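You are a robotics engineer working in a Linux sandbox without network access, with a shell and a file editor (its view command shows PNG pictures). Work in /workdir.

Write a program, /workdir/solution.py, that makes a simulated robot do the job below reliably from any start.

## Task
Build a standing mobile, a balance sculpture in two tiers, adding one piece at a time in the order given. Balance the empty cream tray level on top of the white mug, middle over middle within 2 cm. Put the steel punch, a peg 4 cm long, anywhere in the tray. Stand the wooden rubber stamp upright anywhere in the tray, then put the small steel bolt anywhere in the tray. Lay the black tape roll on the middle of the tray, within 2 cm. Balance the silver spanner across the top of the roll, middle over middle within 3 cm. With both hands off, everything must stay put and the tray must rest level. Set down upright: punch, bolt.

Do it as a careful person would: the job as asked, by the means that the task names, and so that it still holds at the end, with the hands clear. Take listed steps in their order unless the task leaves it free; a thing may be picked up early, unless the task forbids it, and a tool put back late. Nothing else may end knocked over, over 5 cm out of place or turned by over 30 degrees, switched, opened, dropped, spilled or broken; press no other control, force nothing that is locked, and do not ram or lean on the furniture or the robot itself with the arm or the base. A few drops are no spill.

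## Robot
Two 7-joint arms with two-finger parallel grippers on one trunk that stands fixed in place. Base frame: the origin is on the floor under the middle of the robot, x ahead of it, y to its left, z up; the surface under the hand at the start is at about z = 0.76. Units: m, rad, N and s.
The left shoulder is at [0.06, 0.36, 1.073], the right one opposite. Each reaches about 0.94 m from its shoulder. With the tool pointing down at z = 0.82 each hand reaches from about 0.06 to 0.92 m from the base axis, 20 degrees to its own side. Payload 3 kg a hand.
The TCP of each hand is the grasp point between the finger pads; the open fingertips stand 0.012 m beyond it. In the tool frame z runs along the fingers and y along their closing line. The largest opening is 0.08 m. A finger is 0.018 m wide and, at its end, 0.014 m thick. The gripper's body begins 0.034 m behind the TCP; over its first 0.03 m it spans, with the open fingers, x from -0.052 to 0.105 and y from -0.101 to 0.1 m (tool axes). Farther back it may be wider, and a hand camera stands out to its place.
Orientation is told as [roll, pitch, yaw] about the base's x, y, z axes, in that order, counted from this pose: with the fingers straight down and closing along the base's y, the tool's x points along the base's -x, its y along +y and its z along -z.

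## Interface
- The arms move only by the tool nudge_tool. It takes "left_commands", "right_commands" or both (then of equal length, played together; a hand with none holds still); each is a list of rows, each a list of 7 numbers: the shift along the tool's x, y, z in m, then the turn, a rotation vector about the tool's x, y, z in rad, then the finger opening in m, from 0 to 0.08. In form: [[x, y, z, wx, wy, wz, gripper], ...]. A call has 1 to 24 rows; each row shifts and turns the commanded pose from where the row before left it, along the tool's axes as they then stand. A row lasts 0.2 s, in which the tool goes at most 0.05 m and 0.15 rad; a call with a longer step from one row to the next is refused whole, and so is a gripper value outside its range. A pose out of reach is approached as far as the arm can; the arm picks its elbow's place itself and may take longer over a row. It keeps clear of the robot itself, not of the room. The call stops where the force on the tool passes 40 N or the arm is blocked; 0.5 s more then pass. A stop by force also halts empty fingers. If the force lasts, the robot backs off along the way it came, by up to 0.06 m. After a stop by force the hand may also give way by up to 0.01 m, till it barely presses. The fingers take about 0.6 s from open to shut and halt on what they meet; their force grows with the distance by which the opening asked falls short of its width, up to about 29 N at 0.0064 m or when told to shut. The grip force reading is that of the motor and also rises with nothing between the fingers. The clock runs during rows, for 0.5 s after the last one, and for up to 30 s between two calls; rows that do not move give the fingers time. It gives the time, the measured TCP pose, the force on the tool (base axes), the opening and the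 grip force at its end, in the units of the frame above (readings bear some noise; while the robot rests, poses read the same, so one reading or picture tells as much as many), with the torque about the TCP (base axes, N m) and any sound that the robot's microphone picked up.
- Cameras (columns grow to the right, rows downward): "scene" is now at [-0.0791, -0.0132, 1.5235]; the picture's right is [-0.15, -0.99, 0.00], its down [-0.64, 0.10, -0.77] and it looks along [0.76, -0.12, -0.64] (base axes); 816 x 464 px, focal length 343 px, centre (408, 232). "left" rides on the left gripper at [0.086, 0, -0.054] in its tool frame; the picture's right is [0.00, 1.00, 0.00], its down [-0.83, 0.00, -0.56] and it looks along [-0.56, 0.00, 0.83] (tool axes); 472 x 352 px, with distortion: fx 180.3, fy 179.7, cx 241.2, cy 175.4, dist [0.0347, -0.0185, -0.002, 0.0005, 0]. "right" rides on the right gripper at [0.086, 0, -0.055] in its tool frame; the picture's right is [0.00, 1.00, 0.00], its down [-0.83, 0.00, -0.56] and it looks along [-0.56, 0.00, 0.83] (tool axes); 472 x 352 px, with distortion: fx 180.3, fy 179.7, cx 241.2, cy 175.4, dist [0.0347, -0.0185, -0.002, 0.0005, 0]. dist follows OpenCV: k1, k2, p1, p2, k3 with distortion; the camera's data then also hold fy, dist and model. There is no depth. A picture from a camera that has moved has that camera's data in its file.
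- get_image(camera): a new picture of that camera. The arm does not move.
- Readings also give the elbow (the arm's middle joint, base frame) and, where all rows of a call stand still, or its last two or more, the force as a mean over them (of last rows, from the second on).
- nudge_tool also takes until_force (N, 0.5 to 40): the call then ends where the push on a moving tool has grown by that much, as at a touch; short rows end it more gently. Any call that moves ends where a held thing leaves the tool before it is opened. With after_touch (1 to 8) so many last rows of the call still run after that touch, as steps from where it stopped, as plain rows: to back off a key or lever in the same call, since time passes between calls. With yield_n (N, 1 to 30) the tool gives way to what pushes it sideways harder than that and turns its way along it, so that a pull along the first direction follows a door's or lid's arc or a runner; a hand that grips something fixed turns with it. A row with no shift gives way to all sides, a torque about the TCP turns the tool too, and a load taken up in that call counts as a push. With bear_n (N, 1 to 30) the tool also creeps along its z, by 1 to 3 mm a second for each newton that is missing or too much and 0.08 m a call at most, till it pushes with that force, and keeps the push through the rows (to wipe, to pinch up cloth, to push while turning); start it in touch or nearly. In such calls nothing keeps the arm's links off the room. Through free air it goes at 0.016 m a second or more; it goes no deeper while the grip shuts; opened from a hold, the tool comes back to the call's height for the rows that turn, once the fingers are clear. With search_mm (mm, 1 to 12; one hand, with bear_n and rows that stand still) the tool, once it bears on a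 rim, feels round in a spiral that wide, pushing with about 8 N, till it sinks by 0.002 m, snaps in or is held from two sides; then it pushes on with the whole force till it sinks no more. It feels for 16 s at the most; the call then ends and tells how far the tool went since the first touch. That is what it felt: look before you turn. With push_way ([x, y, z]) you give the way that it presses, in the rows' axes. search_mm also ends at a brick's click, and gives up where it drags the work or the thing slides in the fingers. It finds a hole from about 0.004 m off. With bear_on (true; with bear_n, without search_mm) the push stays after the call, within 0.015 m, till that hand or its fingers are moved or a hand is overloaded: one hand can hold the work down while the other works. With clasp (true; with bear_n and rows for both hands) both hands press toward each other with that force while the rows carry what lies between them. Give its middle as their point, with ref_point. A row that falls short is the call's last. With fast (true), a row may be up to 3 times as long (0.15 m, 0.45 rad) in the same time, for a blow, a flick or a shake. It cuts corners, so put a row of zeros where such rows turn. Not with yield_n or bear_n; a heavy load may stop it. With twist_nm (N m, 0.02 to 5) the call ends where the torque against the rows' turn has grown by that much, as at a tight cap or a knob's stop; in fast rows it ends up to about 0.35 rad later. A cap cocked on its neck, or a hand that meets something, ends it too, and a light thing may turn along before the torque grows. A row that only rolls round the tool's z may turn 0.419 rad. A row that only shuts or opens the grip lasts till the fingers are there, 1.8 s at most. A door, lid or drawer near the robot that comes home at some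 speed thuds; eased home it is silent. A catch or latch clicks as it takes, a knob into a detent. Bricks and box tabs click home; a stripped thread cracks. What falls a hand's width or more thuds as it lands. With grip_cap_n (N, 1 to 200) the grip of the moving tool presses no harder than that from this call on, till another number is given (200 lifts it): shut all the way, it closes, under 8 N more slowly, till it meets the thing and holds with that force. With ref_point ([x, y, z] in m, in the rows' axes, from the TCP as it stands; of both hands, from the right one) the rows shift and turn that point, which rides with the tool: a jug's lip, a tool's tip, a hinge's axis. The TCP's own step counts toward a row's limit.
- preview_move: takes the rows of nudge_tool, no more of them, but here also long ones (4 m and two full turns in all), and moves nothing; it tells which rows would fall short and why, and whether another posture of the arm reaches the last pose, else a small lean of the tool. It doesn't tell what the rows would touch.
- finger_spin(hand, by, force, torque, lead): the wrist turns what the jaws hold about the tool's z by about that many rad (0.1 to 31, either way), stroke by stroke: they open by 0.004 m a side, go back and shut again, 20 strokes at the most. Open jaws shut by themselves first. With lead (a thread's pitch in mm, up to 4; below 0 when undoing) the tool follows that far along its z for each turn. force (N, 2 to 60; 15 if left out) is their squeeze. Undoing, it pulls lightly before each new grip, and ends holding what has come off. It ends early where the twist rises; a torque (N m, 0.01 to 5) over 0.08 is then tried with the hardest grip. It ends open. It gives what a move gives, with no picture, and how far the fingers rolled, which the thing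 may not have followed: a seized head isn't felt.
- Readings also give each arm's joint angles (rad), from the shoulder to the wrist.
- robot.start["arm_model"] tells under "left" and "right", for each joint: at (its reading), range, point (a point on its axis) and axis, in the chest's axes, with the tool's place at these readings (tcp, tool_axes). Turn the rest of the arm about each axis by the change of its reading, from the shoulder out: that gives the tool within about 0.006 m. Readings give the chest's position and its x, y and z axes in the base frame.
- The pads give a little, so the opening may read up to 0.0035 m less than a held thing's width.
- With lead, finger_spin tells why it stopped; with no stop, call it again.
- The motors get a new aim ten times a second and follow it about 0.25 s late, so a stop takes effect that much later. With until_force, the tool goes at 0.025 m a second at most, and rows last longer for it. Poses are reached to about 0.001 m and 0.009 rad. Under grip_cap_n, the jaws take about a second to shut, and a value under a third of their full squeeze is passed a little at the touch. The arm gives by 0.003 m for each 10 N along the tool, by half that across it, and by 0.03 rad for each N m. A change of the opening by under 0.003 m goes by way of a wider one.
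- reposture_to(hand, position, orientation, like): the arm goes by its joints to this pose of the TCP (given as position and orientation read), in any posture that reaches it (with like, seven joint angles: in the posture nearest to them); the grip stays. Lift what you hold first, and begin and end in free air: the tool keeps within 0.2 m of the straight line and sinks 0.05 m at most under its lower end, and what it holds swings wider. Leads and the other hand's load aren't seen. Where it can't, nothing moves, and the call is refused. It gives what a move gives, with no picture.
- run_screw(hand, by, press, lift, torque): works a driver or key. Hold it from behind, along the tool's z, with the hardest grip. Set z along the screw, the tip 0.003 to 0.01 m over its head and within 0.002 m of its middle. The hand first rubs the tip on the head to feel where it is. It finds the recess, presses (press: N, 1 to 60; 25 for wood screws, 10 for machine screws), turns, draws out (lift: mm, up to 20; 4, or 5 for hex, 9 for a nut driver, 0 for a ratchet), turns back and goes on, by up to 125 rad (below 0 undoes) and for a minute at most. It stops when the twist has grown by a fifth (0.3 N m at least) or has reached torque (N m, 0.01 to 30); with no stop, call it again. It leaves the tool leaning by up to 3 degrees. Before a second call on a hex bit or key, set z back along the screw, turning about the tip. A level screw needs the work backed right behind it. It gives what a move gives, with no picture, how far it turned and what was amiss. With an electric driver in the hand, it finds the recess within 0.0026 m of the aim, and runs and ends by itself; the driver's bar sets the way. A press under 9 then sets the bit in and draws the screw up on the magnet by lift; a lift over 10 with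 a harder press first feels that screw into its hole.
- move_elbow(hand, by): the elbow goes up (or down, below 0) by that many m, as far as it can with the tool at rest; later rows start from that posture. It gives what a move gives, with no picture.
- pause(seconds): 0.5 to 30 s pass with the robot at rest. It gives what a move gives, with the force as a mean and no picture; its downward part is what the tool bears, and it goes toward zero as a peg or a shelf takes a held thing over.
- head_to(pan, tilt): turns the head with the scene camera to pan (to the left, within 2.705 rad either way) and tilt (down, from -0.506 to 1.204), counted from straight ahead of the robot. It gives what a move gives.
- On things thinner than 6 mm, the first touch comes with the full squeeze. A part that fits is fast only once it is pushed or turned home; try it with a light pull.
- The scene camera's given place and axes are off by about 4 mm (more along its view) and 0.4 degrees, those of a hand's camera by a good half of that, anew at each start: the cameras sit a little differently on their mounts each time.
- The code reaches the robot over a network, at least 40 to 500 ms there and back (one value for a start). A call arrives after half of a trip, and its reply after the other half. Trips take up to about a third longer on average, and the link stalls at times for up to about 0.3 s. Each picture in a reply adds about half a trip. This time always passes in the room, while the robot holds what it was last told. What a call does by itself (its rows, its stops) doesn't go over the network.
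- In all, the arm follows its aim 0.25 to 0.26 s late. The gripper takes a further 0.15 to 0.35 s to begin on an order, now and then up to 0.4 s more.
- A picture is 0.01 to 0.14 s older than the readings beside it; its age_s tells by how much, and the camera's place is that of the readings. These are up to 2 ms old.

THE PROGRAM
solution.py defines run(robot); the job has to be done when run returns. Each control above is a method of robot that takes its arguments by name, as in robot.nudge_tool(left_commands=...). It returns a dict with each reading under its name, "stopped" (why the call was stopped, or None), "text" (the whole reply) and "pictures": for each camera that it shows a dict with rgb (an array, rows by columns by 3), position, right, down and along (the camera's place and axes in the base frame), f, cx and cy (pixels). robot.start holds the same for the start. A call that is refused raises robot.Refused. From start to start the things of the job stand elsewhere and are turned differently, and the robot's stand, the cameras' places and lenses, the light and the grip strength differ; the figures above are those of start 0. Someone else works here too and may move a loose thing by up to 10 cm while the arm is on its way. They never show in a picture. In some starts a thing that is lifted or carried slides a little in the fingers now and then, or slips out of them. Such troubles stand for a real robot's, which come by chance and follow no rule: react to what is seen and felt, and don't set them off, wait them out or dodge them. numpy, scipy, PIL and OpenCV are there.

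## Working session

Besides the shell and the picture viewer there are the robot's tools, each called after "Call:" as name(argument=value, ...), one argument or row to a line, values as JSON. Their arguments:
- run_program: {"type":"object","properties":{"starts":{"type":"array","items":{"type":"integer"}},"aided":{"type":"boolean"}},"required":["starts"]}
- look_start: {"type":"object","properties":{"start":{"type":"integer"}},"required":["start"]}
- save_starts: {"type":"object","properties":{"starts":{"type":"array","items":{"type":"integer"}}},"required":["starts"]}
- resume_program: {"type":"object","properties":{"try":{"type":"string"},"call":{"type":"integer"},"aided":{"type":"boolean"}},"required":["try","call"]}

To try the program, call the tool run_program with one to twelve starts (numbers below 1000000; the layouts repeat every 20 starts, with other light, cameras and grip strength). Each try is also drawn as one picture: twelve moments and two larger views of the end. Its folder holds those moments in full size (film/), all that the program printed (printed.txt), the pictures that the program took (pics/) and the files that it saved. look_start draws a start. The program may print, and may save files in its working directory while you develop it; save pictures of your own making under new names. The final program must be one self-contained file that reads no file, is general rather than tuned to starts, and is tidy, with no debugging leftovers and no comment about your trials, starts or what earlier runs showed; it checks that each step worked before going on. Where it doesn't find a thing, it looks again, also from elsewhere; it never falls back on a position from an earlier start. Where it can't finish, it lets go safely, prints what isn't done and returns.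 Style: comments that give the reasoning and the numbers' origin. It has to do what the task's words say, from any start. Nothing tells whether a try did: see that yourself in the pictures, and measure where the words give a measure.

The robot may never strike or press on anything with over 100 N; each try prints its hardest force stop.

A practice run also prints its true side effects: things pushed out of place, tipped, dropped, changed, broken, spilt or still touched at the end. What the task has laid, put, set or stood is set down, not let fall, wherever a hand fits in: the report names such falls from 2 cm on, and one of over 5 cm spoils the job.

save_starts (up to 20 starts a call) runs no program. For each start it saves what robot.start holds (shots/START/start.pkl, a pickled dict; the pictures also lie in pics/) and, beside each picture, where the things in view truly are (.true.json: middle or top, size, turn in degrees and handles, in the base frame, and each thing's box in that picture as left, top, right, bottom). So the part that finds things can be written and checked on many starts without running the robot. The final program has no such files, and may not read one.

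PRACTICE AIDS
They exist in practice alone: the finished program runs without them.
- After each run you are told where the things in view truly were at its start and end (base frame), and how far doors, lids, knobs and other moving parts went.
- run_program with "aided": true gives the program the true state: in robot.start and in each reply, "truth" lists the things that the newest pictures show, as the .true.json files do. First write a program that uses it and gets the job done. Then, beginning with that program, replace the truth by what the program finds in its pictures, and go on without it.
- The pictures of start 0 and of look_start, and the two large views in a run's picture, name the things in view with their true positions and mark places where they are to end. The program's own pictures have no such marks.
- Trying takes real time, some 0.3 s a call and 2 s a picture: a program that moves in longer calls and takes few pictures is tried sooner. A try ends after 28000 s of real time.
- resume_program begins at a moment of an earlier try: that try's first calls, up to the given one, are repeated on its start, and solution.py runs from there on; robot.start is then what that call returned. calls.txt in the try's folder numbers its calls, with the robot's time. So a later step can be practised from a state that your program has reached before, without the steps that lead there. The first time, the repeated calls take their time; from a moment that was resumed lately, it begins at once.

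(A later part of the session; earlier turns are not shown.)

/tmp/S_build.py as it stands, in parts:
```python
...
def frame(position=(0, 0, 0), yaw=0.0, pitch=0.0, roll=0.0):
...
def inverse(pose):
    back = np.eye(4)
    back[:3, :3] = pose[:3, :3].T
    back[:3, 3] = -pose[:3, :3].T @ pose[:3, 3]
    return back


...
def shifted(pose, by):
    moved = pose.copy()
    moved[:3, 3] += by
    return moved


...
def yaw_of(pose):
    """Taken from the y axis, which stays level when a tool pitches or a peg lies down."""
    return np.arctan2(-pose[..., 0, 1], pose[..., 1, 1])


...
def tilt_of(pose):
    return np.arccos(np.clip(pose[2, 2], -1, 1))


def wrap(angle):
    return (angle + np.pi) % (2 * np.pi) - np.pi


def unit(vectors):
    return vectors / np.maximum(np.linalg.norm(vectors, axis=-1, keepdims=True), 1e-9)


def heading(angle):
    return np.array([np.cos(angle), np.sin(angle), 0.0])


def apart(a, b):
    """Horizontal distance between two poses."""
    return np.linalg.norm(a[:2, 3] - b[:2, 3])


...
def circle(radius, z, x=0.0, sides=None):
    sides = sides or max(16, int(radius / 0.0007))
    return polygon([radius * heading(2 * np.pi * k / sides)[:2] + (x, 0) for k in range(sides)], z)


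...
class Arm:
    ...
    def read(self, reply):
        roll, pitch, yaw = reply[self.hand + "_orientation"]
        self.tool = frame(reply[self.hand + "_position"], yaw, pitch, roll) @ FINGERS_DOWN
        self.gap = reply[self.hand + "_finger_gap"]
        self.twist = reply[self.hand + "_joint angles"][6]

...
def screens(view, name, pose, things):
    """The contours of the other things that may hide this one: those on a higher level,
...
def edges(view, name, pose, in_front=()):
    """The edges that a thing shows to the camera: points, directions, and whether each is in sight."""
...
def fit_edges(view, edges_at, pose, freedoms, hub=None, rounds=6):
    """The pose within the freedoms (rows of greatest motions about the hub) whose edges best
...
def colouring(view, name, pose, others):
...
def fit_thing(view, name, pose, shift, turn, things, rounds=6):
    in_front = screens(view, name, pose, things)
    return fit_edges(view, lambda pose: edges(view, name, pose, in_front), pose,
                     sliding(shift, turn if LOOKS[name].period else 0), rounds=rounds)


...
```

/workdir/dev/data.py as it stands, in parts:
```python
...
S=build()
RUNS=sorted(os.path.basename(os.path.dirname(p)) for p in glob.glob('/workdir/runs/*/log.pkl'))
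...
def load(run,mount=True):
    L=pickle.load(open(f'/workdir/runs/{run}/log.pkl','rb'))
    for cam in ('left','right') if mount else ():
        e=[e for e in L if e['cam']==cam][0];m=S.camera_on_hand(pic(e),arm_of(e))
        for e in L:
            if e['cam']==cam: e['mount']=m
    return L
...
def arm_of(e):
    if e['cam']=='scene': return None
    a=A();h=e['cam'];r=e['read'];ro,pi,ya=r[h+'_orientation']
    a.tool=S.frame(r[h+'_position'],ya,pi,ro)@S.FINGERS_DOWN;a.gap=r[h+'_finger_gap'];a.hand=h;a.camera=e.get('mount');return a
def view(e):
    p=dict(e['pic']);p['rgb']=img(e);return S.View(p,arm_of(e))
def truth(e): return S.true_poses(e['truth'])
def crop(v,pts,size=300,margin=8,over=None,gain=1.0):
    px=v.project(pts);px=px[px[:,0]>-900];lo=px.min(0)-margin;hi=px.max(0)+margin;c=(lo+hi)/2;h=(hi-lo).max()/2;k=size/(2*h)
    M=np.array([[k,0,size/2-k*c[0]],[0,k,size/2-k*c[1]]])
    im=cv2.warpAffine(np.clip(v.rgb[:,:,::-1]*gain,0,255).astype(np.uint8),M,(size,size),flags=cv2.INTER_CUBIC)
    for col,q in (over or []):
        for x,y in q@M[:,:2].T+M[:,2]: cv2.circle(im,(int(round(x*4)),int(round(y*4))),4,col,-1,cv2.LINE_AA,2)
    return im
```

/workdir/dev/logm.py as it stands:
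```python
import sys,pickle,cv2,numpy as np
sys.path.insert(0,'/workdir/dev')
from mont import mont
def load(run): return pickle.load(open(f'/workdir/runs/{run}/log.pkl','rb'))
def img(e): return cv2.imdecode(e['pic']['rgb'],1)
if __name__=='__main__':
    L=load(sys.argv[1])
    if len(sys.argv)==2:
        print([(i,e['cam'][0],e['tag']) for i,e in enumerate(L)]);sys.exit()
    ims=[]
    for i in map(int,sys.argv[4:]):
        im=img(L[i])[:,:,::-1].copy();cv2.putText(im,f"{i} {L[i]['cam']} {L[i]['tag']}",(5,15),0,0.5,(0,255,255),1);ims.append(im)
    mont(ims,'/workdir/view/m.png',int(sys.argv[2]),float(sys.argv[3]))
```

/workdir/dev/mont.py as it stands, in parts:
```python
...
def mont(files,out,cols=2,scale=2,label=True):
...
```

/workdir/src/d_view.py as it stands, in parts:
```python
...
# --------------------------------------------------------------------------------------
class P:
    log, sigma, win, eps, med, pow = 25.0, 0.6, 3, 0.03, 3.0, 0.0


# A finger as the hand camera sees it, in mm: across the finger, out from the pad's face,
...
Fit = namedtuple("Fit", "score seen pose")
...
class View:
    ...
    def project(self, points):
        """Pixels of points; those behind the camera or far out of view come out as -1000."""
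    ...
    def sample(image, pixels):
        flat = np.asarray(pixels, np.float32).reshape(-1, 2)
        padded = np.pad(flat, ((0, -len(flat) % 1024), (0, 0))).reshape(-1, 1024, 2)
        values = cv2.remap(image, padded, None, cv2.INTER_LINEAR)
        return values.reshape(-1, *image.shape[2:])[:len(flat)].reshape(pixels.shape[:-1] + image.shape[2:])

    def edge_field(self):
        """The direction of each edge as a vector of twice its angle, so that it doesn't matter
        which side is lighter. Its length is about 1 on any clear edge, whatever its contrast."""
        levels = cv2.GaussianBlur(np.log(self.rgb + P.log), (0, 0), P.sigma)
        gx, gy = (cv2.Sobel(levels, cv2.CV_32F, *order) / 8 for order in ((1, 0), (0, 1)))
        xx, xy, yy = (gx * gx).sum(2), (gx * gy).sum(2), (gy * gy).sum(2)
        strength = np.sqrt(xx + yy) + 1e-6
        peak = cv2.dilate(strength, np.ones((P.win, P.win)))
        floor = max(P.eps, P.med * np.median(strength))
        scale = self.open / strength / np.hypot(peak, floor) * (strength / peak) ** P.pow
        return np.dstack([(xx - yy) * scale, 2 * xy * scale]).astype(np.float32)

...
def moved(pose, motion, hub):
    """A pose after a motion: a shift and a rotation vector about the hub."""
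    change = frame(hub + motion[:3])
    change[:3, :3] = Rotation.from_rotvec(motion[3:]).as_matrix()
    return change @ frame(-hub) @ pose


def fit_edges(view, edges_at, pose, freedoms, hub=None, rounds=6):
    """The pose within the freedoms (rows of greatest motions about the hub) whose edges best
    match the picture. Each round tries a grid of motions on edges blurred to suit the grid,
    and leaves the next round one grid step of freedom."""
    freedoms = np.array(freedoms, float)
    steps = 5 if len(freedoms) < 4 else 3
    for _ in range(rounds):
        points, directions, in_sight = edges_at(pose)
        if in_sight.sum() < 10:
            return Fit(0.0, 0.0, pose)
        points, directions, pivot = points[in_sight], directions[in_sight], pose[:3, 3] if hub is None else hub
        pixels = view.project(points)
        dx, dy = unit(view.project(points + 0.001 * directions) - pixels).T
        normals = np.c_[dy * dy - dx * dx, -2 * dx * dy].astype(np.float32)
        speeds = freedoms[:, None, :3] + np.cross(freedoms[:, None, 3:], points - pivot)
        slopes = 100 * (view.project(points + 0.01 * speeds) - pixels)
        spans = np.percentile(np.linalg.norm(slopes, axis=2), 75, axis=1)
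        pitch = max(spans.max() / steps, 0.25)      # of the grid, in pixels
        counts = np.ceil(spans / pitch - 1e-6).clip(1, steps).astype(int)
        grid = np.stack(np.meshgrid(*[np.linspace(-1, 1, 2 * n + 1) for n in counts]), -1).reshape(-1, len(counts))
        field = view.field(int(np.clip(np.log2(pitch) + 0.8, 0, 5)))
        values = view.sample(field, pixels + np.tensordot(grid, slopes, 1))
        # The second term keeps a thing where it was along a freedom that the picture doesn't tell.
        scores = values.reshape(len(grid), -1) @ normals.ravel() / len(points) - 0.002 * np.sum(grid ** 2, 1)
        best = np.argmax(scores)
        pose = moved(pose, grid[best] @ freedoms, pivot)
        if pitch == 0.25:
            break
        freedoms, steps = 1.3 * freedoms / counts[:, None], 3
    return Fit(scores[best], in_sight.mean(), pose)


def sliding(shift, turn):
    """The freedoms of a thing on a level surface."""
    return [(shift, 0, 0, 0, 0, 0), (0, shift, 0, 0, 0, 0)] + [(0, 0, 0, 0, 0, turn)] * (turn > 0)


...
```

```bash
cd /workdir; cat dev/det.py dev/deta.py dev/pick.py dev/mont.py; cd dev; python pick.py 3 1.0 006_start24:42,43,46 006_start33:56,58,59
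```

```text
from data import *
from scipy import ndimage
import time
rows=[]
for run in RUNS[int(sys.argv[1])::2]:
    L=load(run);T={}
    for e in L[:8]: T.update({n:p for n,(p,t) in truth(e).items()})
    b=S.Bench()
    for e in L[:8]: b.add(view(e))
    G=S.Bench.GRID;reach=np.min([np.linalg.norm((G-S.SHOULDER[h])[...,:2],axis=2) for h in S.HANDS],0)<0.95
    hull=np.zeros(b.SHAPE,np.uint8);lab,k=ndimage.label(b.bare);big=np.argmax(np.bincount(lab[lab>0]))
    cv2.fillConvexPoly(hull,cv2.convexHull(np.argwhere(lab==big)[:,::-1].astype(np.int32)),1);region=reach&(hull>0)
    for i in range(3,8):
        e=L[i];v=view(e)
        order=('tray','mug','roll','stamp','spanner','punch','bolt')
        for n in order:
            O={m:T[m] for m in order[:min(order.index(n),5)]}
            t0=time.time();sp,bl=S.seeds(v,n,O,region,6)
            seen=S.edges(v,n,T[n],S.screens(v,n,T[n],T))[2].mean()
            for k,(s,w) in enumerate(zip(sp,bl)):
                f=S.fit_at(v,n,s,[np.eye(4)],O,max(0.9*S.LOOKS[n].size,0.012) if n!='tray' else 0.04)
                near=min(T,key=lambda m:S.apart(T[m],f.pose))
                rows.append(dict(run=run,i=i,cam=e['cam'],n=n,k=k,blob=w,score=f.score,seen=f.seen,tseen=seen,err=S.apart(T[n],f.pose),seederr=np.linalg.norm(s[:2]-T[n][:2,3]),near=near if S.apart(T[near],f.pose)<0.1 else None,dist=np.linalg.norm(f.pose[:3,3]-v.eye),tdist=np.linalg.norm(T[n][:3,3]-v.eye),pose=f.pose,col=S.colouring(v,n,f.pose,O),true=T[n]))
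    print(run,flush=True)
pickle.dump(rows,open(f'det{sys.argv[1]}.pkl','wb'))
import pickle,numpy as np,collections
R=pickle.load(open('det0.pkl','rb'))+pickle.load(open('det1.pkl','rb'))
np.set_printoptions(precision=2,suppress=True,linewidth=200)
for cam in ('hand','scene'):
  print('==',cam)
  for n in ('tray','mug','roll','stamp','spanner','punch','bolt'):
    r=[x for x in R if x['n']==n and (x['cam']=='scene')==(cam=='scene')]
    tol=0.015 if cam=='scene' else 0.008
    g=collections.defaultdict(list)
    for x in r: g[x['run'],x['i']].append(x)
    vis={k:v for k,v in g.items() if v[0]['tseen']>0.7 and (cam=='scene' or v[0]['tdist']<0.55)}
    tr=[max([x for x in v if x['err']<tol],key=lambda x:x['score'],default=None) for v in vis.values()]
    miss=[(k[0][4:],k[1],round(float(min(x['seederr'] for x in v)),3)) for (k,v),t in zip(vis.items(),tr) if t is None]
    tr=[t for t in tr if t];A=np.array([[t['score'],*t['col']] for t in tr])
    print(n,len(vis),'missed',miss[:6],'maxk',max(t['k'] for t in tr));print('   true min',A.min(0),'max',A.max(0))
    fp=sorted([x for x in r if x['err']>0.03 and x['seen']>0.6 and (cam=='scene' or x['dist']<0.55)],key=lambda x:-x['score']*(x['col'][3]+0.2))
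    for x in fp[:2]: print('   fp',np.array([x['score'],*x['col']]),x['near'],x['run'],x['i'],x['pose'][:2,3])
import sys
from logm import *
ims=[]
for spec in sys.argv[3:]:
    run,idx=spec.split(':');L=load(run)
    for i in map(int,idx.split(',')):
        im=img(L[i])[:,:,::-1].copy();cv2.putText(im,f"{run[4:]} {i} {L[i]['cam']} {L[i]['tag']}",(5,15),0,0.5,(0,255,255),1);ims.append(im)
mont(ims,'/workdir/view/m.png',int(sys.argv[1]),float(sys.argv[2]))
import sys,cv2,numpy as np
def mont(files,out,cols=2,scale=2,label=True):
    ims=[]
    for f in files:
        im=cv2.imread(f) if isinstance(f,str) else f
        im=cv2.resize(im,None,fx=scale,fy=scale,interpolation=cv2.INTER_CUBIC)
        if label and isinstance(f,str): cv2.putText(im,'/'.join(f.split('/')[-3::2]),(5,15),0,0.5,(0,255,255),1)
        ims.append(im)
    H=max(i.shape[0] for i in ims);W=max(i.shape[1] for i in ims)
    ims=[np.pad(i,((0,H-i.shape[0]),(0,W-i.shape[1]),(0,0))) for i in ims]
    while len(ims)%cols: ims.append(ims[0]*0)
    cv2.imwrite(out,np.vstack([np.hstack(ims[k:k+cols]) for k in range(0,len(ims),cols)]))
if __name__=='__main__':
    mont(sys.argv[4:],sys.argv[1],int(sys.argv[2]),float(sys.argv[3]))
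```

View /workdir/view/m.png

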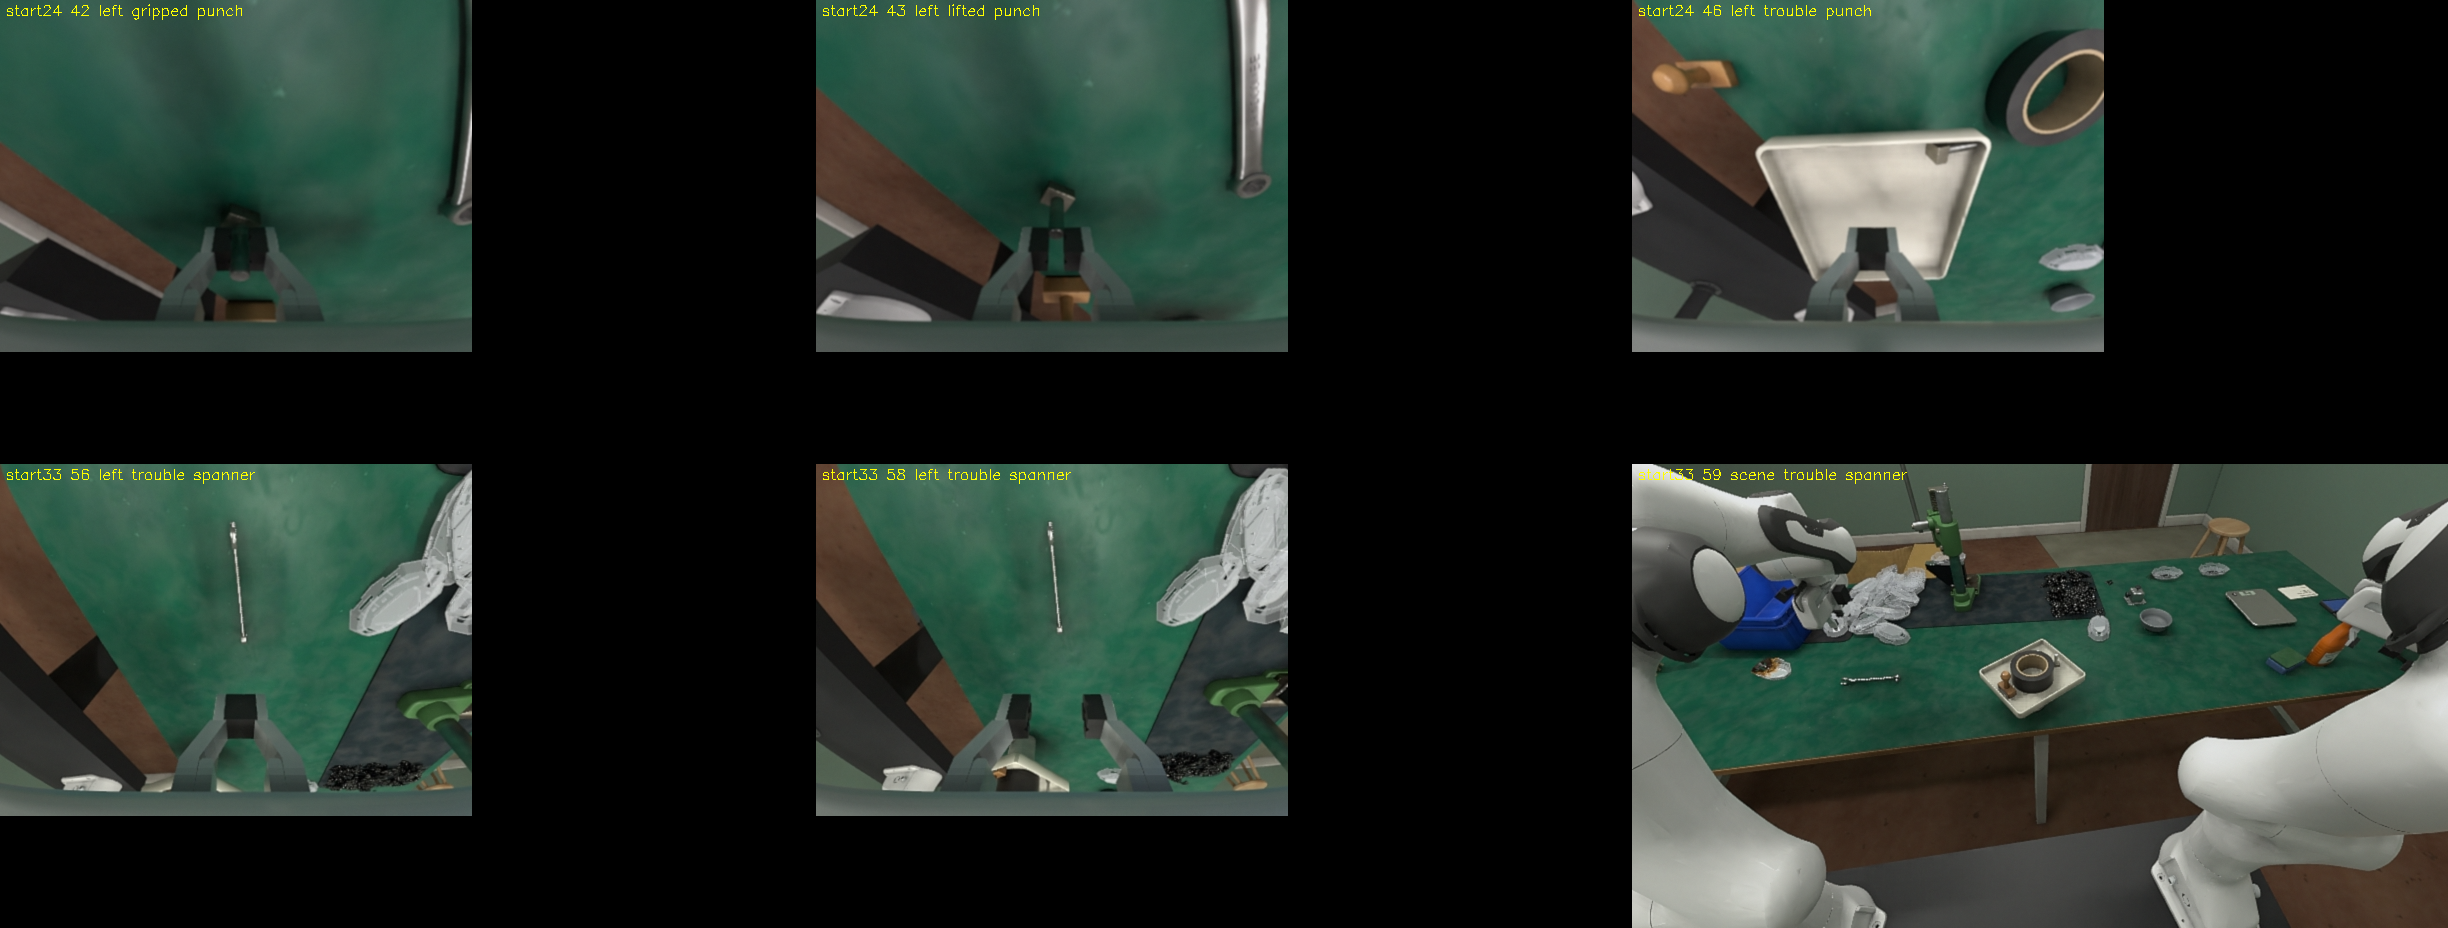

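```bash
cd /workdir/dev; cat > held.py <<'EOF'
from data import *
np.set_printoptions(precision=2,suppress=True,linewidth=200)
rows=[]
def fit_held(view,name,pose,tool,sink,swing):
    across=tool[:3,1];ahead=np.cross(across,S.UP)
    fr=[(0,0,sink,0,0,0),(0,0,0,*(swing*across)),(0,0,0,*(0.6*swing*ahead))]+[(0,0,0,0,0,0.12)]*(name!='roll')
    return S.fit_edges(view,lambda p:S.edges(view,name,p),pose,fr,hub=tool[:3,3])
for run in RUNS[int(sys.argv[1])::2]:
    L=load(run);last={};held=None
    for i,e in enumerate(L):
        w=e['tag'].split();T=truth(e)
        if len(w)<2 or e['cam']=='scene' or w[1] not in T: continue
        st,n=w;a=arm_of(e)
        if st=='near': last[n]=T[n][0]
        if st=='gripped':
            held=S.inverse(a.tool)@last[n]
            if n in('punch','bolt','stamp','spanner'): held[1,3]=0
        if st in('gripped','lifted','over','low') and a.gap>0.002:
            v=view(e);p=a.tool@held
            f=fit_held(v,n,p,a.tool,0.002,0.04)
            g=max([fit_held(v,n,S.shifted(p,-d*S.UP),a.tool,0.006,0.15) for d in (0.005,0.015,0.025)],key=lambda f:f.score*min(f.seen,0.3))
            rows.append(dict(run=run,i=i,n=n,st=st,s0=f.score,seen=f.seen,s1=g.score,seen1=g.seen,dz0=(f.pose-p)[2,3]*1e3,dz1=(g.pose-p)[2,3]*1e3,tz=(T[n][0]-p)[2,3]*1e3,txy=S.apart(T[n][0],p)*1e3,t0=np.degrees(S.tilt_of(f.pose)),t1=np.degrees(S.tilt_of(g.pose)),tt=T[n][1],tyaw=np.degrees(S.wrap(S.yaw_of(T[n][0])-S.yaw_of(p)))))
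pickle.dump(rows,open(f'held{sys.argv[1]}.pkl','wb'))
EOF
cat > helda.py <<'EOF'
import pickle,numpy as np
R=pickle.load(open('held0.pkl','rb'))+pickle.load(open('held1.pkl','rb'))
np.set_printoptions(precision=2,suppress=True,linewidth=200)
for n in ('tray','punch','stamp','bolt','roll','spanner'):
    r=[x for x in R if x['n']==n];ok=[x for x in r if abs(x['tz'])<2.6 and x['tt']<4]
    P=lambda k,q=(0,10,50,90,100):np.percentile([k(x) for x in ok],q)
    print(n,len(ok),'s0',P(lambda x:x['s0']),'seen',P(lambda x:x['seen'],(0,50)),'gain',P(lambda x:x['s1']-x['s0'],(50,90,100)),'dz0',P(lambda x:x['dz0'],(0,100)),'t0',P(lambda x:x['t0'],(50,100)),'\n     true xy',P(lambda x:x['txy'],(50,100)),'tt',P(lambda x:x['tt'],(50,100)),'tyaw',P(lambda x:abs(x['tyaw']),(50,100)))
    for x in r:
        if x not in ok or (x['s1']-x['s0']>0.06 and abs(x['dz1'])>4): print('    ',x['run'][4:],x['i'],x['st'],' '.join('%s %.2f'%(k,x[k]) for k in('s0','s1','seen1','dz1','tz','t1','tt','txy')))
EOF
export OMP_NUM_THREADS=1; time (python held.py 0 & python held.py 1; wait); python helda.py
```

```text
tray 76 s0 [0.46 0.58 0.79 0.85 0.88] seen [0.15 0.19] gain [-0.08  0.09  0.23] dz0 [-17.62  18.17] t0 [ 5.41 12.26] 
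     true xy [0.45 1.67] tt [0. 1.] tyaw [0.06 0.59]
     start24 27 lifted s0 0.46 s1 0.69 seen1 0.44 dz1 -19.01 tz -0.15 t1 1.62 tt 1.00 txy 1.07
     start1 19 over s0 0.66 s1 0.72 seen1 0.44 dz1 -13.49 tz -1.19 t1 4.95 tt 0.00 txy 0.45
     start16 27 over s0 0.53 s1 0.61 seen1 0.42 dz1 -26.12 tz 0.40 t1 2.68 tt 0.00 txy 1.29
     start23 17 gripped s0 0.50 s1 0.64 seen1 0.46 dz1 -20.83 tz 0.00 t1 2.49 tt 0.00 txy 0.00
     start23 18 lifted s0 0.53 s1 0.67 seen1 0.44 dz1 -20.64 tz -1.19 t1 3.21 tt 0.00 txy 1.36
     start23 19 over s0 0.52 s1 0.62 seen1 0.43 dz1 -18.18 tz -0.99 t1 2.17 tt 0.00 txy 0.46
     start27 20 over s0 0.60 s1 0.72 seen1 0.44 dz1 -11.89 tz -0.82 t1 5.63 tt 1.00 txy 0.62
     start27 22 low s0 0.63 s1 0.75 seen1 0.43 dz1 -12.35 tz -0.44 t1 5.44 tt 1.00 txy 0.15
     start33 12 over s0 0.60 s1 0.73 seen1 0.45 dz1 -26.38 tz -0.79 t1 4.12 tt 0.00 txy 0.85
     start33 14 low s0 0.61 s1 0.73 seen1 0.45 dz1 -26.87 tz -1.11 t1 4.26 tt 1.00 txy 0.54
punch 99 s0 [0.49 0.55 0.63 0.68 0.75] seen [0.3  0.54] gain [-0.    0.01  0.04] dz0 [0.19 1.72] t0 [2.04 4.28] 
     true xy [0.39 0.87] tt [0. 1.] tyaw [0. 1.]
     start24 43 lifted s0 0.16 s1 0.65 seen1 0.90 dz1 -23.38 tz -24.80 t1 2.89 tt 2.00 txy 0.70
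     start24 44 over s0 0.09 s1 0.63 seen1 0.91 dz1 -24.64 tz -23.80 t1 3.39 tt 1.00 txy 0.39
stamp 103 s0 [0.53 0.61 0.64 0.68 0.69] seen [0.88 0.9 ] gain [0.   0.01 0.06] dz0 [-0.63  1.27] t0 [2.43 4.06] 
     true xy [0.4  2.07] tt [0. 3.] tyaw [0.   0.88]
     start32 42 lifted s0 0.35 s1 0.67 seen1 0.93 dz1 -10.31 tz -10.90 t1 1.93 tt 0.00 txy 0.35
     start32 43 over s0 0.31 s1 0.64 seen1 0.92 dz1 -10.30 tz -11.00 t1 2.18 tt 0.00 txy 0.33
     start32 44 low s0 0.26 s1 0.58 seen1 0.93 dz1 -10.75 tz -10.40 t1 2.13 tt 0.00 txy 0.64
     start35 42 over s0 0.32 s1 0.64 seen1 0.89 dz1 -0.07 tz 0.70 t1 5.60 tt 6.00 txy 2.11
     start35 43 low s0 0.25 s1 0.63 seen1 0.90 dz1 0.68 tz 0.10 t1 7.85 tt 8.00 txy 2.58
bolt 99 s0 [0.27 0.33 0.42 0.5  0.55] seen [0.32 0.43] gain [-0.    0.03  0.12] dz0 [-2.05  1.72] t0 [3.3  7.42] 
     true xy [0.37 1.38] tt [0. 1.] tyaw [0.06 1.91]
     start16 49 over s0 0.40 s1 0.50 seen1 0.50 dz1 -2.33 tz -3.00 t1 2.73 tt 0.00 txy 0.48
roll 78 s0 [0.43 0.47 0.61 0.78 0.84] seen [0.62 0.67] gain [0.   0.01 0.02] dz0 [-0.51  1.29] t0 [0.58 1.79] 
     true xy [0.81 2.5 ] tt [0. 2.] tyaw [0.35 1.38]
spanner 89 s0 [0.35 0.43 0.52 0.56 0.6 ] seen [0.81 0.88] gain [0.   0.03 0.12] dz0 [-5.34  5.71] t0 [3.04 6.36] 
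     true xy [1.04 2.18] tt [1. 3.] tyaw [0.62 1.25]
     start34 70 low s0 0.35 s1 0.46 seen1 0.88 dz1 -6.45 tz -0.20 t1 5.96 tt 2.00 txy 1.14
     start16 63 gripped s0 0.46 s1 0.58 seen1 0.82 dz1 -6.65 tz 0.00 t1 9.53 tt 1.00 txy 1.06
     start16 64 lifted s0 0.48 s1 0.56 seen1 0.82 dz1 -6.56 tz 0.00 t1 9.72 tt 1.00 txy 1.47
real	1m34.073s
user	2m46.840s
sys	0m5.920s
```

```bash
cd /workdir; python - <<'EOF'
import re
s=open('src/d_view.py').read()
old=s[s.index('def fit_edges'):s.index('def sliding')]
new='''def fit_edges(view, edges_at, pose, freedoms, hub=None, rounds=6):
    """The pose within the freedoms (rows of greatest motions about the hub) whose edges best
    match the picture. Each round tries a grid of motions on edges blurred to suit the grid,
    and leaves the next round a little more than one grid step to search."""
    freedoms = np.array(freedoms, float)
    used, left = np.zeros(len(freedoms)), np.ones(len(freedoms))
    steps = 5 if len(freedoms) < 4 else 3
    for _ in range(rounds):
        points, directions, in_sight = edges_at(pose)
        if in_sight.sum() < 10:
            return Fit(0.0, 0.0, pose)
        points, directions, pivot = points[in_sight], directions[in_sight], pose[:3, 3] if hub is None else hub
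        pixels = view.project(points)
        dx, dy = unit(view.project(points + 0.001 * directions) - pixels).T
        normals = np.c_[dy * dy - dx * dx, -2 * dx * dy].astype(np.float32)
        speeds = freedoms[:, None, :3] + np.cross(freedoms[:, None, 3:], points - pivot)
        slopes = 100 * (view.project(points + 0.01 * speeds) - pixels)
        spans = left * np.percentile(np.linalg.norm(slopes, axis=2), 75, axis=1)
        mesh = max(spans.max() / steps, 0.25)      # of the grid, in pixels
        counts = np.ceil(spans / mesh - 1e-6).clip(1, steps).astype(int)
        grid = left * np.array(list(itertools.product(*[np.linspace(-1, 1, 2 * n + 1) for n in counts])))
        grid = grid[np.abs(used + grid).max(1) < 1.4]
        field = view.field(int(np.clip(np.log2(mesh) + 0.8, 0, 5)))
        values = view.sample(field, pixels + np.tensordot(grid, slopes, 1))
        scores = values.reshape(len(grid), -1) @ normals.ravel() / len(points)
        # The second term keeps a thing where it was along a freedom that the picture doesn't tell.
        best = np.argmax(scores - 0.003 * np.sum((used + grid) ** 2, 1))
        pose, used = moved(pose, grid[best] @ freedoms, pivot), used + grid[best]
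        if mesh == 0.25:
            break
        left, steps = left * np.minimum(1.3 / counts, 1), 3
    return Fit(scores[best], in_sight.mean(), pose)


'''
s=s.replace(old,new)
s=s.replace('''class P:
    log, sigma, win, eps, med, pow = 25.0, 0.6, 3, 0.03, 3.0, 0.0

''','')
s=s.replace('np.log(self.rgb + P.log), (0, 0), P.sigma)','np.log(self.rgb + 25), (0, 0), 0.6)').replace('np.ones((P.win, P.win))','np.ones((3, 3))').replace('floor = max(P.eps, P.med * np.median(strength))','floor = max(0.03, 3 * np.median(strength))      # what grain alone gives').replace(' * (strength / peak) ** P.pow','')
open('src/d_view.py','w').write(s)
EOF
cd dev; cat > t.py <<'EOF'
from data import *
ims=[]
for run,i in (('006_start24',27),('006_start23',18),('006_start33',12),('006_start27',20),('005_start0',11),('006_start22',12)):
    L=load(run);e=L[i];v=view(e);p=truth(e)['tray'][0]
    pts,d,ok=S.edges(v,'tray',p);im=cv2.resize(v.rgb[:,:,::-1].astype(np.uint8),None,fx=1.3,fy=1.3)
    for x,y in v.project(pts[ok]): cv2.circle(im,(int(x*1.3),int(y*1.3)),2,(0,0,255),-1)
    cv2.putText(im,e['tag'],(5,15),0,0.5,(0,255,255),1);ims.append(im)
mont(ims,'/workdir/view/m.png',3,1)
EOF
python t.py
```

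```text
(no output)
```

View /workdir/view/m.png

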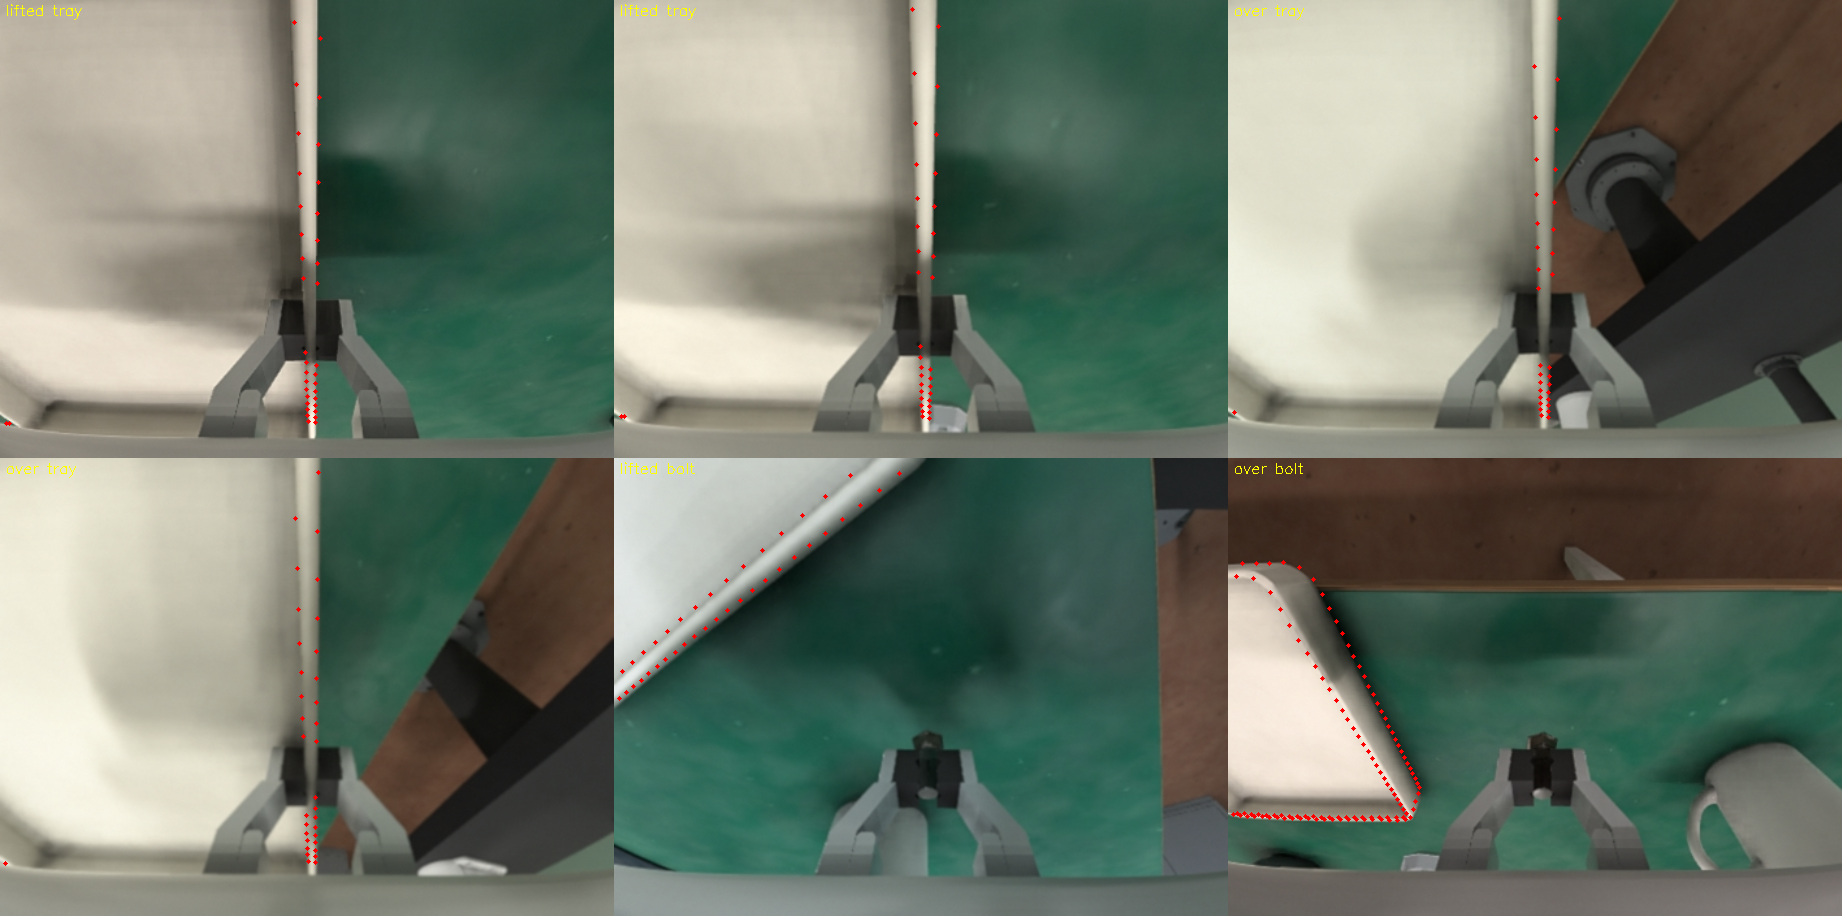

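```bash
cd /workdir/runs; for r in 005_* 006_*; do grep -H -B3 -A3 "left the tool" $r/log.txt | cut -c1-190 | grep -v "TRUTH.*moved" | grep -E "score|left the tool|heard|TROUBLE" | sed 's/.log.txt//' ; done | cut -c1-170 | head -50; grep -h "TRUTH tray in hand" 00[56]_*/log.txt | cut -c1-120
```

```text
006_start23-stamp right score 0.0341 pick [0.621 0.119 0.815] yaw 69 pitch 0 place [ 0.452 -0.069  0.914] yaw 118
006_start23:   [110] ['heard: thud', 'stopped in row 7 (right hand): the held thing left the tool; the commanded pose is now the measured one']
006_start23:TROUBLE the right hand was stopped: stopped in row 7 (right hand): the held thing left the tool; the commanded pose is now the measured one
006_start23-stamp right score 0.0341 pick [0.614 0.111 0.815] yaw 61 pitch 0 place [ 0.452 -0.069  0.914] yaw 118
006_start23:   [130] ['stopped in row 7 (right hand): the held thing left the tool; the commanded pose is now the measured one']
006_start23:TROUBLE the right hand was stopped: stopped in row 7 (right hand): the held thing left the tool; the commanded pose is now the measured one
006_start23-spanner right score 0.0157 pick [0.531 0.158 0.774] yaw 90 pitch 0 place [ 0.49  -0.142  0.92 ] yaw 28
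006_start23:   [231] ['stopped in row 1 (right hand): the held thing left the tool; the commanded pose is now the measured one']
006_start23:TROUBLE the right hand was stopped: stopped in row 1 (right hand): the held thing left the tool; the commanded pose is now the measured one
006_start23-spanner right score 0.0157 pick [0.53  0.159 0.774] yaw 92 pitch 0 place [ 0.49  -0.142  0.92 ] yaw 28
006_start23:   [255] ['heard: thud', 'stopped in row 5 (right hand): the held thing left the tool; the commanded pose is now the measured one']
006_start23:TROUBLE the right hand was stopped: stopped in row 5 (right hand): the held thing left the tool; the commanded pose is now the measured one
006_start24-bolt right score 0.0320 pick [0.422 0.027 0.781] yaw 75 pitch 0 place [ 0.44  -0.13   0.781] yaw -0
006_start24:   [54] ['stopped in row 1 (right hand): the held thing left the tool; the commanded pose is now the measured one']
006_start24:TROUBLE the right hand was stopped: stopped in row 1 (right hand): the held thing left the tool; the commanded pose is now the measured one
006_start24-punch left score 0.0226 pick [0.469 0.47  0.788] yaw -120 pitch 0 place [0.543 0.195 0.887] yaw -120
006_start24-   [102] ['heard: thud']
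006_start24:   [103] ['stopped in row 1 (left hand): the held thing left the tool; the commanded pose is now the measured one']
006_start24:TROUBLE the left hand was stopped: stopped in row 1 (left hand): the held thing left the tool; the commanded pose is now the measured one
006_start24-punch left score 0.0226 pick [0.471 0.471 0.788] yaw -120 pitch 0 place [0.543 0.195 0.887] yaw -120
006_start24:   [124] ['stopped in row 5 (left hand): the held thing left the tool; the commanded pose is now the measured one']
006_start24:TROUBLE the left hand was stopped: stopped in row 5 (left hand): the held thing left the tool; the commanded pose is now the measured one
006_start27-tray right score 0.0319 pick [ 0.529 -0.318  0.779] yaw -0 pitch 0 place [ 0.58  -0.219  0.874] yaw 105
006_start27:   [23] ['stopped in row 7 (right hand): the held thing left the tool; the commanded pose is now the measured one']
006_start27:TROUBLE the right hand was stopped: stopped in row 7 (right hand): the held thing left the tool; the commanded pose is now the measured one
006_start32-bolt right score 0.0221 pick [0.53  0.171 0.781] yaw 45 pitch 0 place [ 0.612 -0.129  0.88 ] yaw 45
006_start32:   [167] ['heard: thud', 'stopped in row 9 (right hand): the held thing left the tool; the commanded pose is now the measured one']
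006_start32:TROUBLE the right hand was stopped: stopped in row 9 (right hand): the held thing left the tool; the commanded pose is now the measured one
006_start33-spanner left score 0.0156 pick [0.685 0.395 0.774] yaw -90 pitch 0 place [ 0.545 -0.084  0.92 ] yaw -151
006_start33:   [142] ['stopped in row 9 (left hand): the held thing left the tool; the commanded pose is now the measured one']
006_start33:TROUBLE the left hand was stopped: stopped in row 9 (left hand): the held thing left the tool; the commanded pose is now the measured one
006_start33-spanner left score 0.0155 pick [0.695 0.395 0.774] yaw -96 pitch 0 place [ 0.545 -0.084  0.92 ] yaw -151
006_start33:   [160] ['heard: thud', 'stopped in row 9 (left hand): the held thing left the tool; the commanded pose is now the measured one']
006_start33:TROUBLE the left hand was stopped: stopped in row 9 (left hand): the held thing left the tool; the commanded pose is now the measured one
006_start35-tray right score 0.0326 pick [ 0.63  -0.363  0.779] yaw -0 pitch 0 place [ 0.589 -0.173  0.874] yaw 110
006_start35:   [26] ['stopped in row 1 (right hand): the held thing left the tool; the commanded pose is now the measured one']
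006_start35:TROUBLE the right hand was stopped: stopped in row 1 (right hand): the held thing left the tool; the commanded pose is now the measured one
006_start35-spanner left score 0.0309 pick [0.517 0.345 0.774] yaw -90 pitch 0 place [0.53  0.23  0.774] yaw -135
006_start35:   [206] ['stopped in row 10 (left hand): the held thing left the tool; the commanded pose is now the measured one']
006_start35:TROUBLE the left hand was stopped: stopped in row 10 (left hand): the held thing left the tool; the commanded pose is now the measured one
   [24] TRUTH tray in hand moved by [  1.   2. -24.] mm, yaw 0, tilt 0->0 t=45.6 L[0.3052, 0.7396, 1.0732] R[0.63, -0.36grep: 005_start0/log.txt: No such file or directory
grep: 005_start1/log.txt: No such file or directory
grep: 005_start10/log.txt: No such file or directory
grep: 005_start16/log.txt: No such file or directory
grep: 005_start7/log.txt: No such file or directory
grep: 005_start8/log.txt: No such file or directory
```

```bash
cd /workdir/dev; cat > trk.py <<'EOF'
from data import *
rng=np.random.default_rng(0);rows=[]
for run in RUNS[int(sys.argv[1])::2]:
    L=load(run);T={};TT={}
    for i,e in enumerate(L):
        tr=truth(e);T.update({n:p for n,(p,t) in tr.items()});TT.update({n:t for n,(p,t) in tr.items()})
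        w=e['tag'].split()
        if i<3 or w[0] in('low','gripped'): continue
        load_=w[1] if w[0] in('lifted','over') else None
        v=view(e)
        for n in tr:
            if n==load_ or TT[n]>3: continue
            O={m:p for m,p in T.items() if m!=n}
            seen=S.edges(v,n,T[n],S.screens(v,n,T[n],O))[2].mean()
            if seen<0.1: continue
            for true in (1,0):
                p=T[n]@S.frame((*rng.normal(0,0.002,2),0),rng.normal(0,0.03))
                if not true:
                    if p[2,3]>0.8 and n in('tray','roll','spanner'): continue
                    p=S.shifted(p,rng.uniform(0.03,0.1)*S.heading(rng.uniform(0,7)))
                f=S.fit_thing(v,n,p,0.012 if e['cam']=='scene' else 0.008,0.12,O)
                rows.append(dict(run=run,i=i,cam=e['cam'],tag=e['tag'],n=n,true=true,score=f.score,seen=f.seen,dist=np.linalg.norm(p[:3,3]-v.eye),col=S.colouring(v,n,f.pose,O),err=S.apart(f.pose,T[n]),high=p[2,3]>0.8,target=w[-1]==n))
pickle.dump(rows,open(f'trk{sys.argv[1]}.pkl','wb'))
EOF
export OMP_NUM_THREADS=1; time (python trk.py 0 & python trk.py 1; wait)
cat > trka.py <<'EOF'
import pickle,numpy as np
R=pickle.load(open('trk0.pkl','rb'))+pickle.load(open('trk1.pkl','rb'))
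np.set_printoptions(precision=2,suppress=True,linewidth=200)
for n in ('tray','mug','roll','stamp','spanner','punch','bolt'):
  for lab,sel in (('near',lambda x:x['cam']!='scene' and x['dist']<0.28 and not x['high']),('far',lambda x:x['cam']!='scene' and 0.28<x['dist']<0.5 and not x['high']),('near high',lambda x:x['cam']!='scene' and x['dist']<0.28 and x['high']),('scene',lambda x:x['cam']=='scene' and not x['high']),('scene high',lambda x:x['cam']=='scene' and x['high'])):
    r=[x for x in R if x['n']==n and sel(x) and x['seen']>0.5];a=[x for x in r if x['true']];b=[x for x in r if not x['true']]
    if not a: continue
    P=lambda s,k,q:np.percentile([k(x) for x in s],q) if s else ''
    print('%-8s%-10s%4d'%(n,lab,len(a)),'score',P(a,lambda x:x['score'],(0,2,10,50)),'F',P(b,lambda x:x['score'],(50,95,100)),'green',P(a,lambda x:x['col'][0],(50,98,100)),'F',P(b,lambda x:x['col'][0],(10,50)),'err',P(a,lambda x:x['err']*1e3,(50,98,100)))
EOF
python trka.py
```

```text
tray    near        28 score [0.65 0.67 0.75 0.81] F [0.27 0.46 0.52] green [0.   0.04 0.05] F [0.03 0.16] err [0.77 4.49 5.2 ]
tray    far         39 score [0.57 0.58 0.65 0.69] F [0.18 0.4  0.48] green [0.01 0.08 0.09] F [0.05 0.23] err [ 2.11  9.56 13.7 ]
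tray    near high  162 score [0.65 0.69 0.73 0.82] F  green [0.01 0.03 0.04] F  err [0.69 1.7  2.4 ]
tray    scene       22 score [0.29 0.38 0.58 0.61] F [0.23 0.42 0.57] green [0.03 0.17 0.18] F [0.05 0.21] err [ 7.96 16.76 18.24]
tray    scene high  36 score [0.48 0.51 0.52 0.58] F  green [0.04 0.08 0.08] F  err [ 7.79 15.79 15.95]
mug     near         6 score [0.62 0.62 0.63 0.68] F [0.14 0.19 0.2 ] green [0.05 0.09 0.09] F [0.31 0.58] err [1.8  3.06 3.16]
mug     far         54 score [0.51 0.55 0.6  0.72] F [0.08 0.18 0.31] green [0.05 0.19 0.21] F [0.26 0.47] err [1.56 3.55 3.77]
mug     scene       22 score [0.43 0.46 0.6  0.64] F [0.1  0.41 0.61] green [0.05 0.1  0.1 ] F [0.16 0.52] err [ 8.22 15.24 15.34]
roll    near        63 score [0.55 0.58 0.75 0.82] F [0.07 0.21 0.24] green [0.28 0.44 0.47] F [0.28 0.6 ] err [0.56 1.43 1.74]
roll    far        130 score [0.51 0.6  0.65 0.74] F [0.09 0.24 0.29] green [0.4  0.62 0.66] F [0.4  0.64] err [1.15 4.47 6.27]
roll    near high   45 score [0.68 0.69 0.71 0.77] F  green [0. 0. 0.] F  err [0.68 1.36 1.91]
roll    scene       46 score [0.33 0.34 0.53 0.62] F [0.15 0.37 0.55] green [0.38 0.45 0.46] F [0.14 0.47] err [ 9.9  15.74 16.05]
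roll    scene high  29 score [0.51 0.52 0.54 0.62] F  green [0. 0. 0.] F  err [ 6.32 16.71 17.7 ]
stamp   near       123 score [0.55 0.58 0.61 0.65] F [0.08 0.17 0.32] green [0.02 0.08 0.11] F [0.56 0.99] err [1.26 6.2  7.8 ]
stamp   far         63 score [0.5  0.54 0.56 0.63] F [0.08 0.18 0.24] green [0.03 0.09 0.11] F [0.32 0.99] err [ 1.48  4.78 10.95]
stamp   near high  107 score [0.46 0.46 0.51 0.57] F [0.11 0.2  0.3 ] green [0.   0.08 0.12] F [0.   0.17] err [1.37 3.2  3.61]
stamp   scene       45 score [0.5  0.51 0.54 0.57] F [0.11 0.2  0.37] green [0.1  0.17 0.17] F [0.39 0.93] err [ 7.43 14.53 14.64]
stamp   scene high  31 score [0.45 0.45 0.46 0.53] F [0.12 0.24 0.24] green [0.   0.06 0.07] F [0.   0.02] err [ 7.77 18.05 18.23]
spanner near       144 score [0.55 0.56 0.58 0.65] F [0.16 0.41 0.48] green [0.18 0.39 0.49] F [0.48 0.98] err [1.67 4.2  5.04]
spanner far        132 score [0.5  0.52 0.57 0.65] F [0.16 0.41 0.61] green [0.31 0.52 0.56] F [0.53 1.  ] err [2.79 7.96 8.58]
spanner near high   14 score [0.44 0.45 0.48 0.51] F  green [0.5 0.7 0.7] F  err [1.39 3.   3.43]
spanner scene       58 score [0.49 0.49 0.51 0.54] F [0.29 0.43 0.5 ] green [0.37 0.54 0.54] F [0.37 0.94] err [ 9.79 14.   14.23]
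spanner scene high  14 score [0.39 0.4  0.43 0.51] F  green [0.39 0.91 0.94] F  err [ 7.75 17.4  17.82]
punch   near        78 score [0.56 0.58 0.59 0.66] F [0.09 0.17 0.29] green [0.29 0.67 0.72] F [0.93 1.  ] err [0.75 2.14 2.95]
punch   far         44 score [0.34 0.35 0.43 0.54] F [0.08 0.14 0.21] green [0.3  0.66 0.7 ] F [0.96 1.  ] err [1.06 2.86 4.15]
punch   near high   87 score [0.09 0.33 0.44 0.52] F [0.07 0.19 0.27] green [0. 0. 0.] F [0. 0.] err [ 0.78  5.71 11.35]
punch   scene       39 score [0.23 0.26 0.31 0.36] F [0.11 0.17 0.35] green [0.55 0.73 0.74] F [0.79 1.  ] err [ 7.23 15.12 15.49]
punch   scene high  32 score [0.21 0.23 0.27 0.34] F [0.09 0.19 0.21] green [0. 0. 0.] F [0. 0.] err [ 7.34 17.99 18.22]
bolt    near       143 score [0.25 0.32 0.36 0.43] F [0.1  0.19 0.27] green [0.4  0.63 0.7 ] F [0. 1.] err [0.91 2.43 4.35]
bolt    far        111 score [0.2  0.24 0.28 0.35] F [0.09 0.19 0.23] green [0.49 0.82 0.85] F [0.01 1.  ] err [1.37 5.56 9.43]
bolt    near high   47 score [0.27 0.27 0.3  0.38] F [0.11 0.19 0.22] green [0. 0. 0.] F [0. 1.] err [0.93 5.72 6.52]
bolt    scene       46 score [0.15 0.15 0.17 0.21] F [0.11 0.18 0.23] green [0.57 0.82 1.  ] F [0. 1.] err [ 6.73 14.69 18.64]
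bolt    scene high  22 score [0.23 0.25 0.28 0.31] F [0.11 0.25 0.3 ] green [0. 0. 0.] F [0.   0.99] err [ 7.42 16.84 16.85]
real	2m19.414s
user	4m15.447s
sys	0m1.493s
```

```bash
cd /workdir/dev; cat > t.py <<'EOF'
from data import *
R=pickle.load(open('trk0.pkl','rb'))+pickle.load(open('trk1.pkl','rb'))
r=sorted([x for x in R if x['true'] and x['n']=='bolt' and x['cam']!='scene' and x['dist']<0.28 and x['seen']>0.5 and x['target']],key=lambda x:x['score'])
q=sorted([x for x in R if x['true'] and x['n']=='punch' and x['cam']!='scene' and x['dist']<0.28 and x['seen']>0.5],key=lambda x:x['score'])
ims=[]
for x in r[:9]+r[-6:]+q[:3]:
    L=load(x['run']);e=L[x['i']];v=view(e);n=x['n'];p=truth(e)[n][0]
    f=S.fit_thing(v,n,p,0.003,0.1,{});pts,d,ok=S.edges(v,n,f.pose)
    a=crop(v,pts,200,6,gain=1.5);b=crop(v,pts,200,6,[((0,0,255),v.project(pts))],gain=1.5)
    cv2.putText(a,'%s %.2f %.2f %.2f'%(x['tag'][:5],x['score'],f.score,x['dist']),(3,12),0,0.4,(0,255,255),1);ims.append(np.vstack([a,b]))
mont(ims,'/workdir/view/m.png',9,1)
EOF
python t.py
```

```text
(no output)
```

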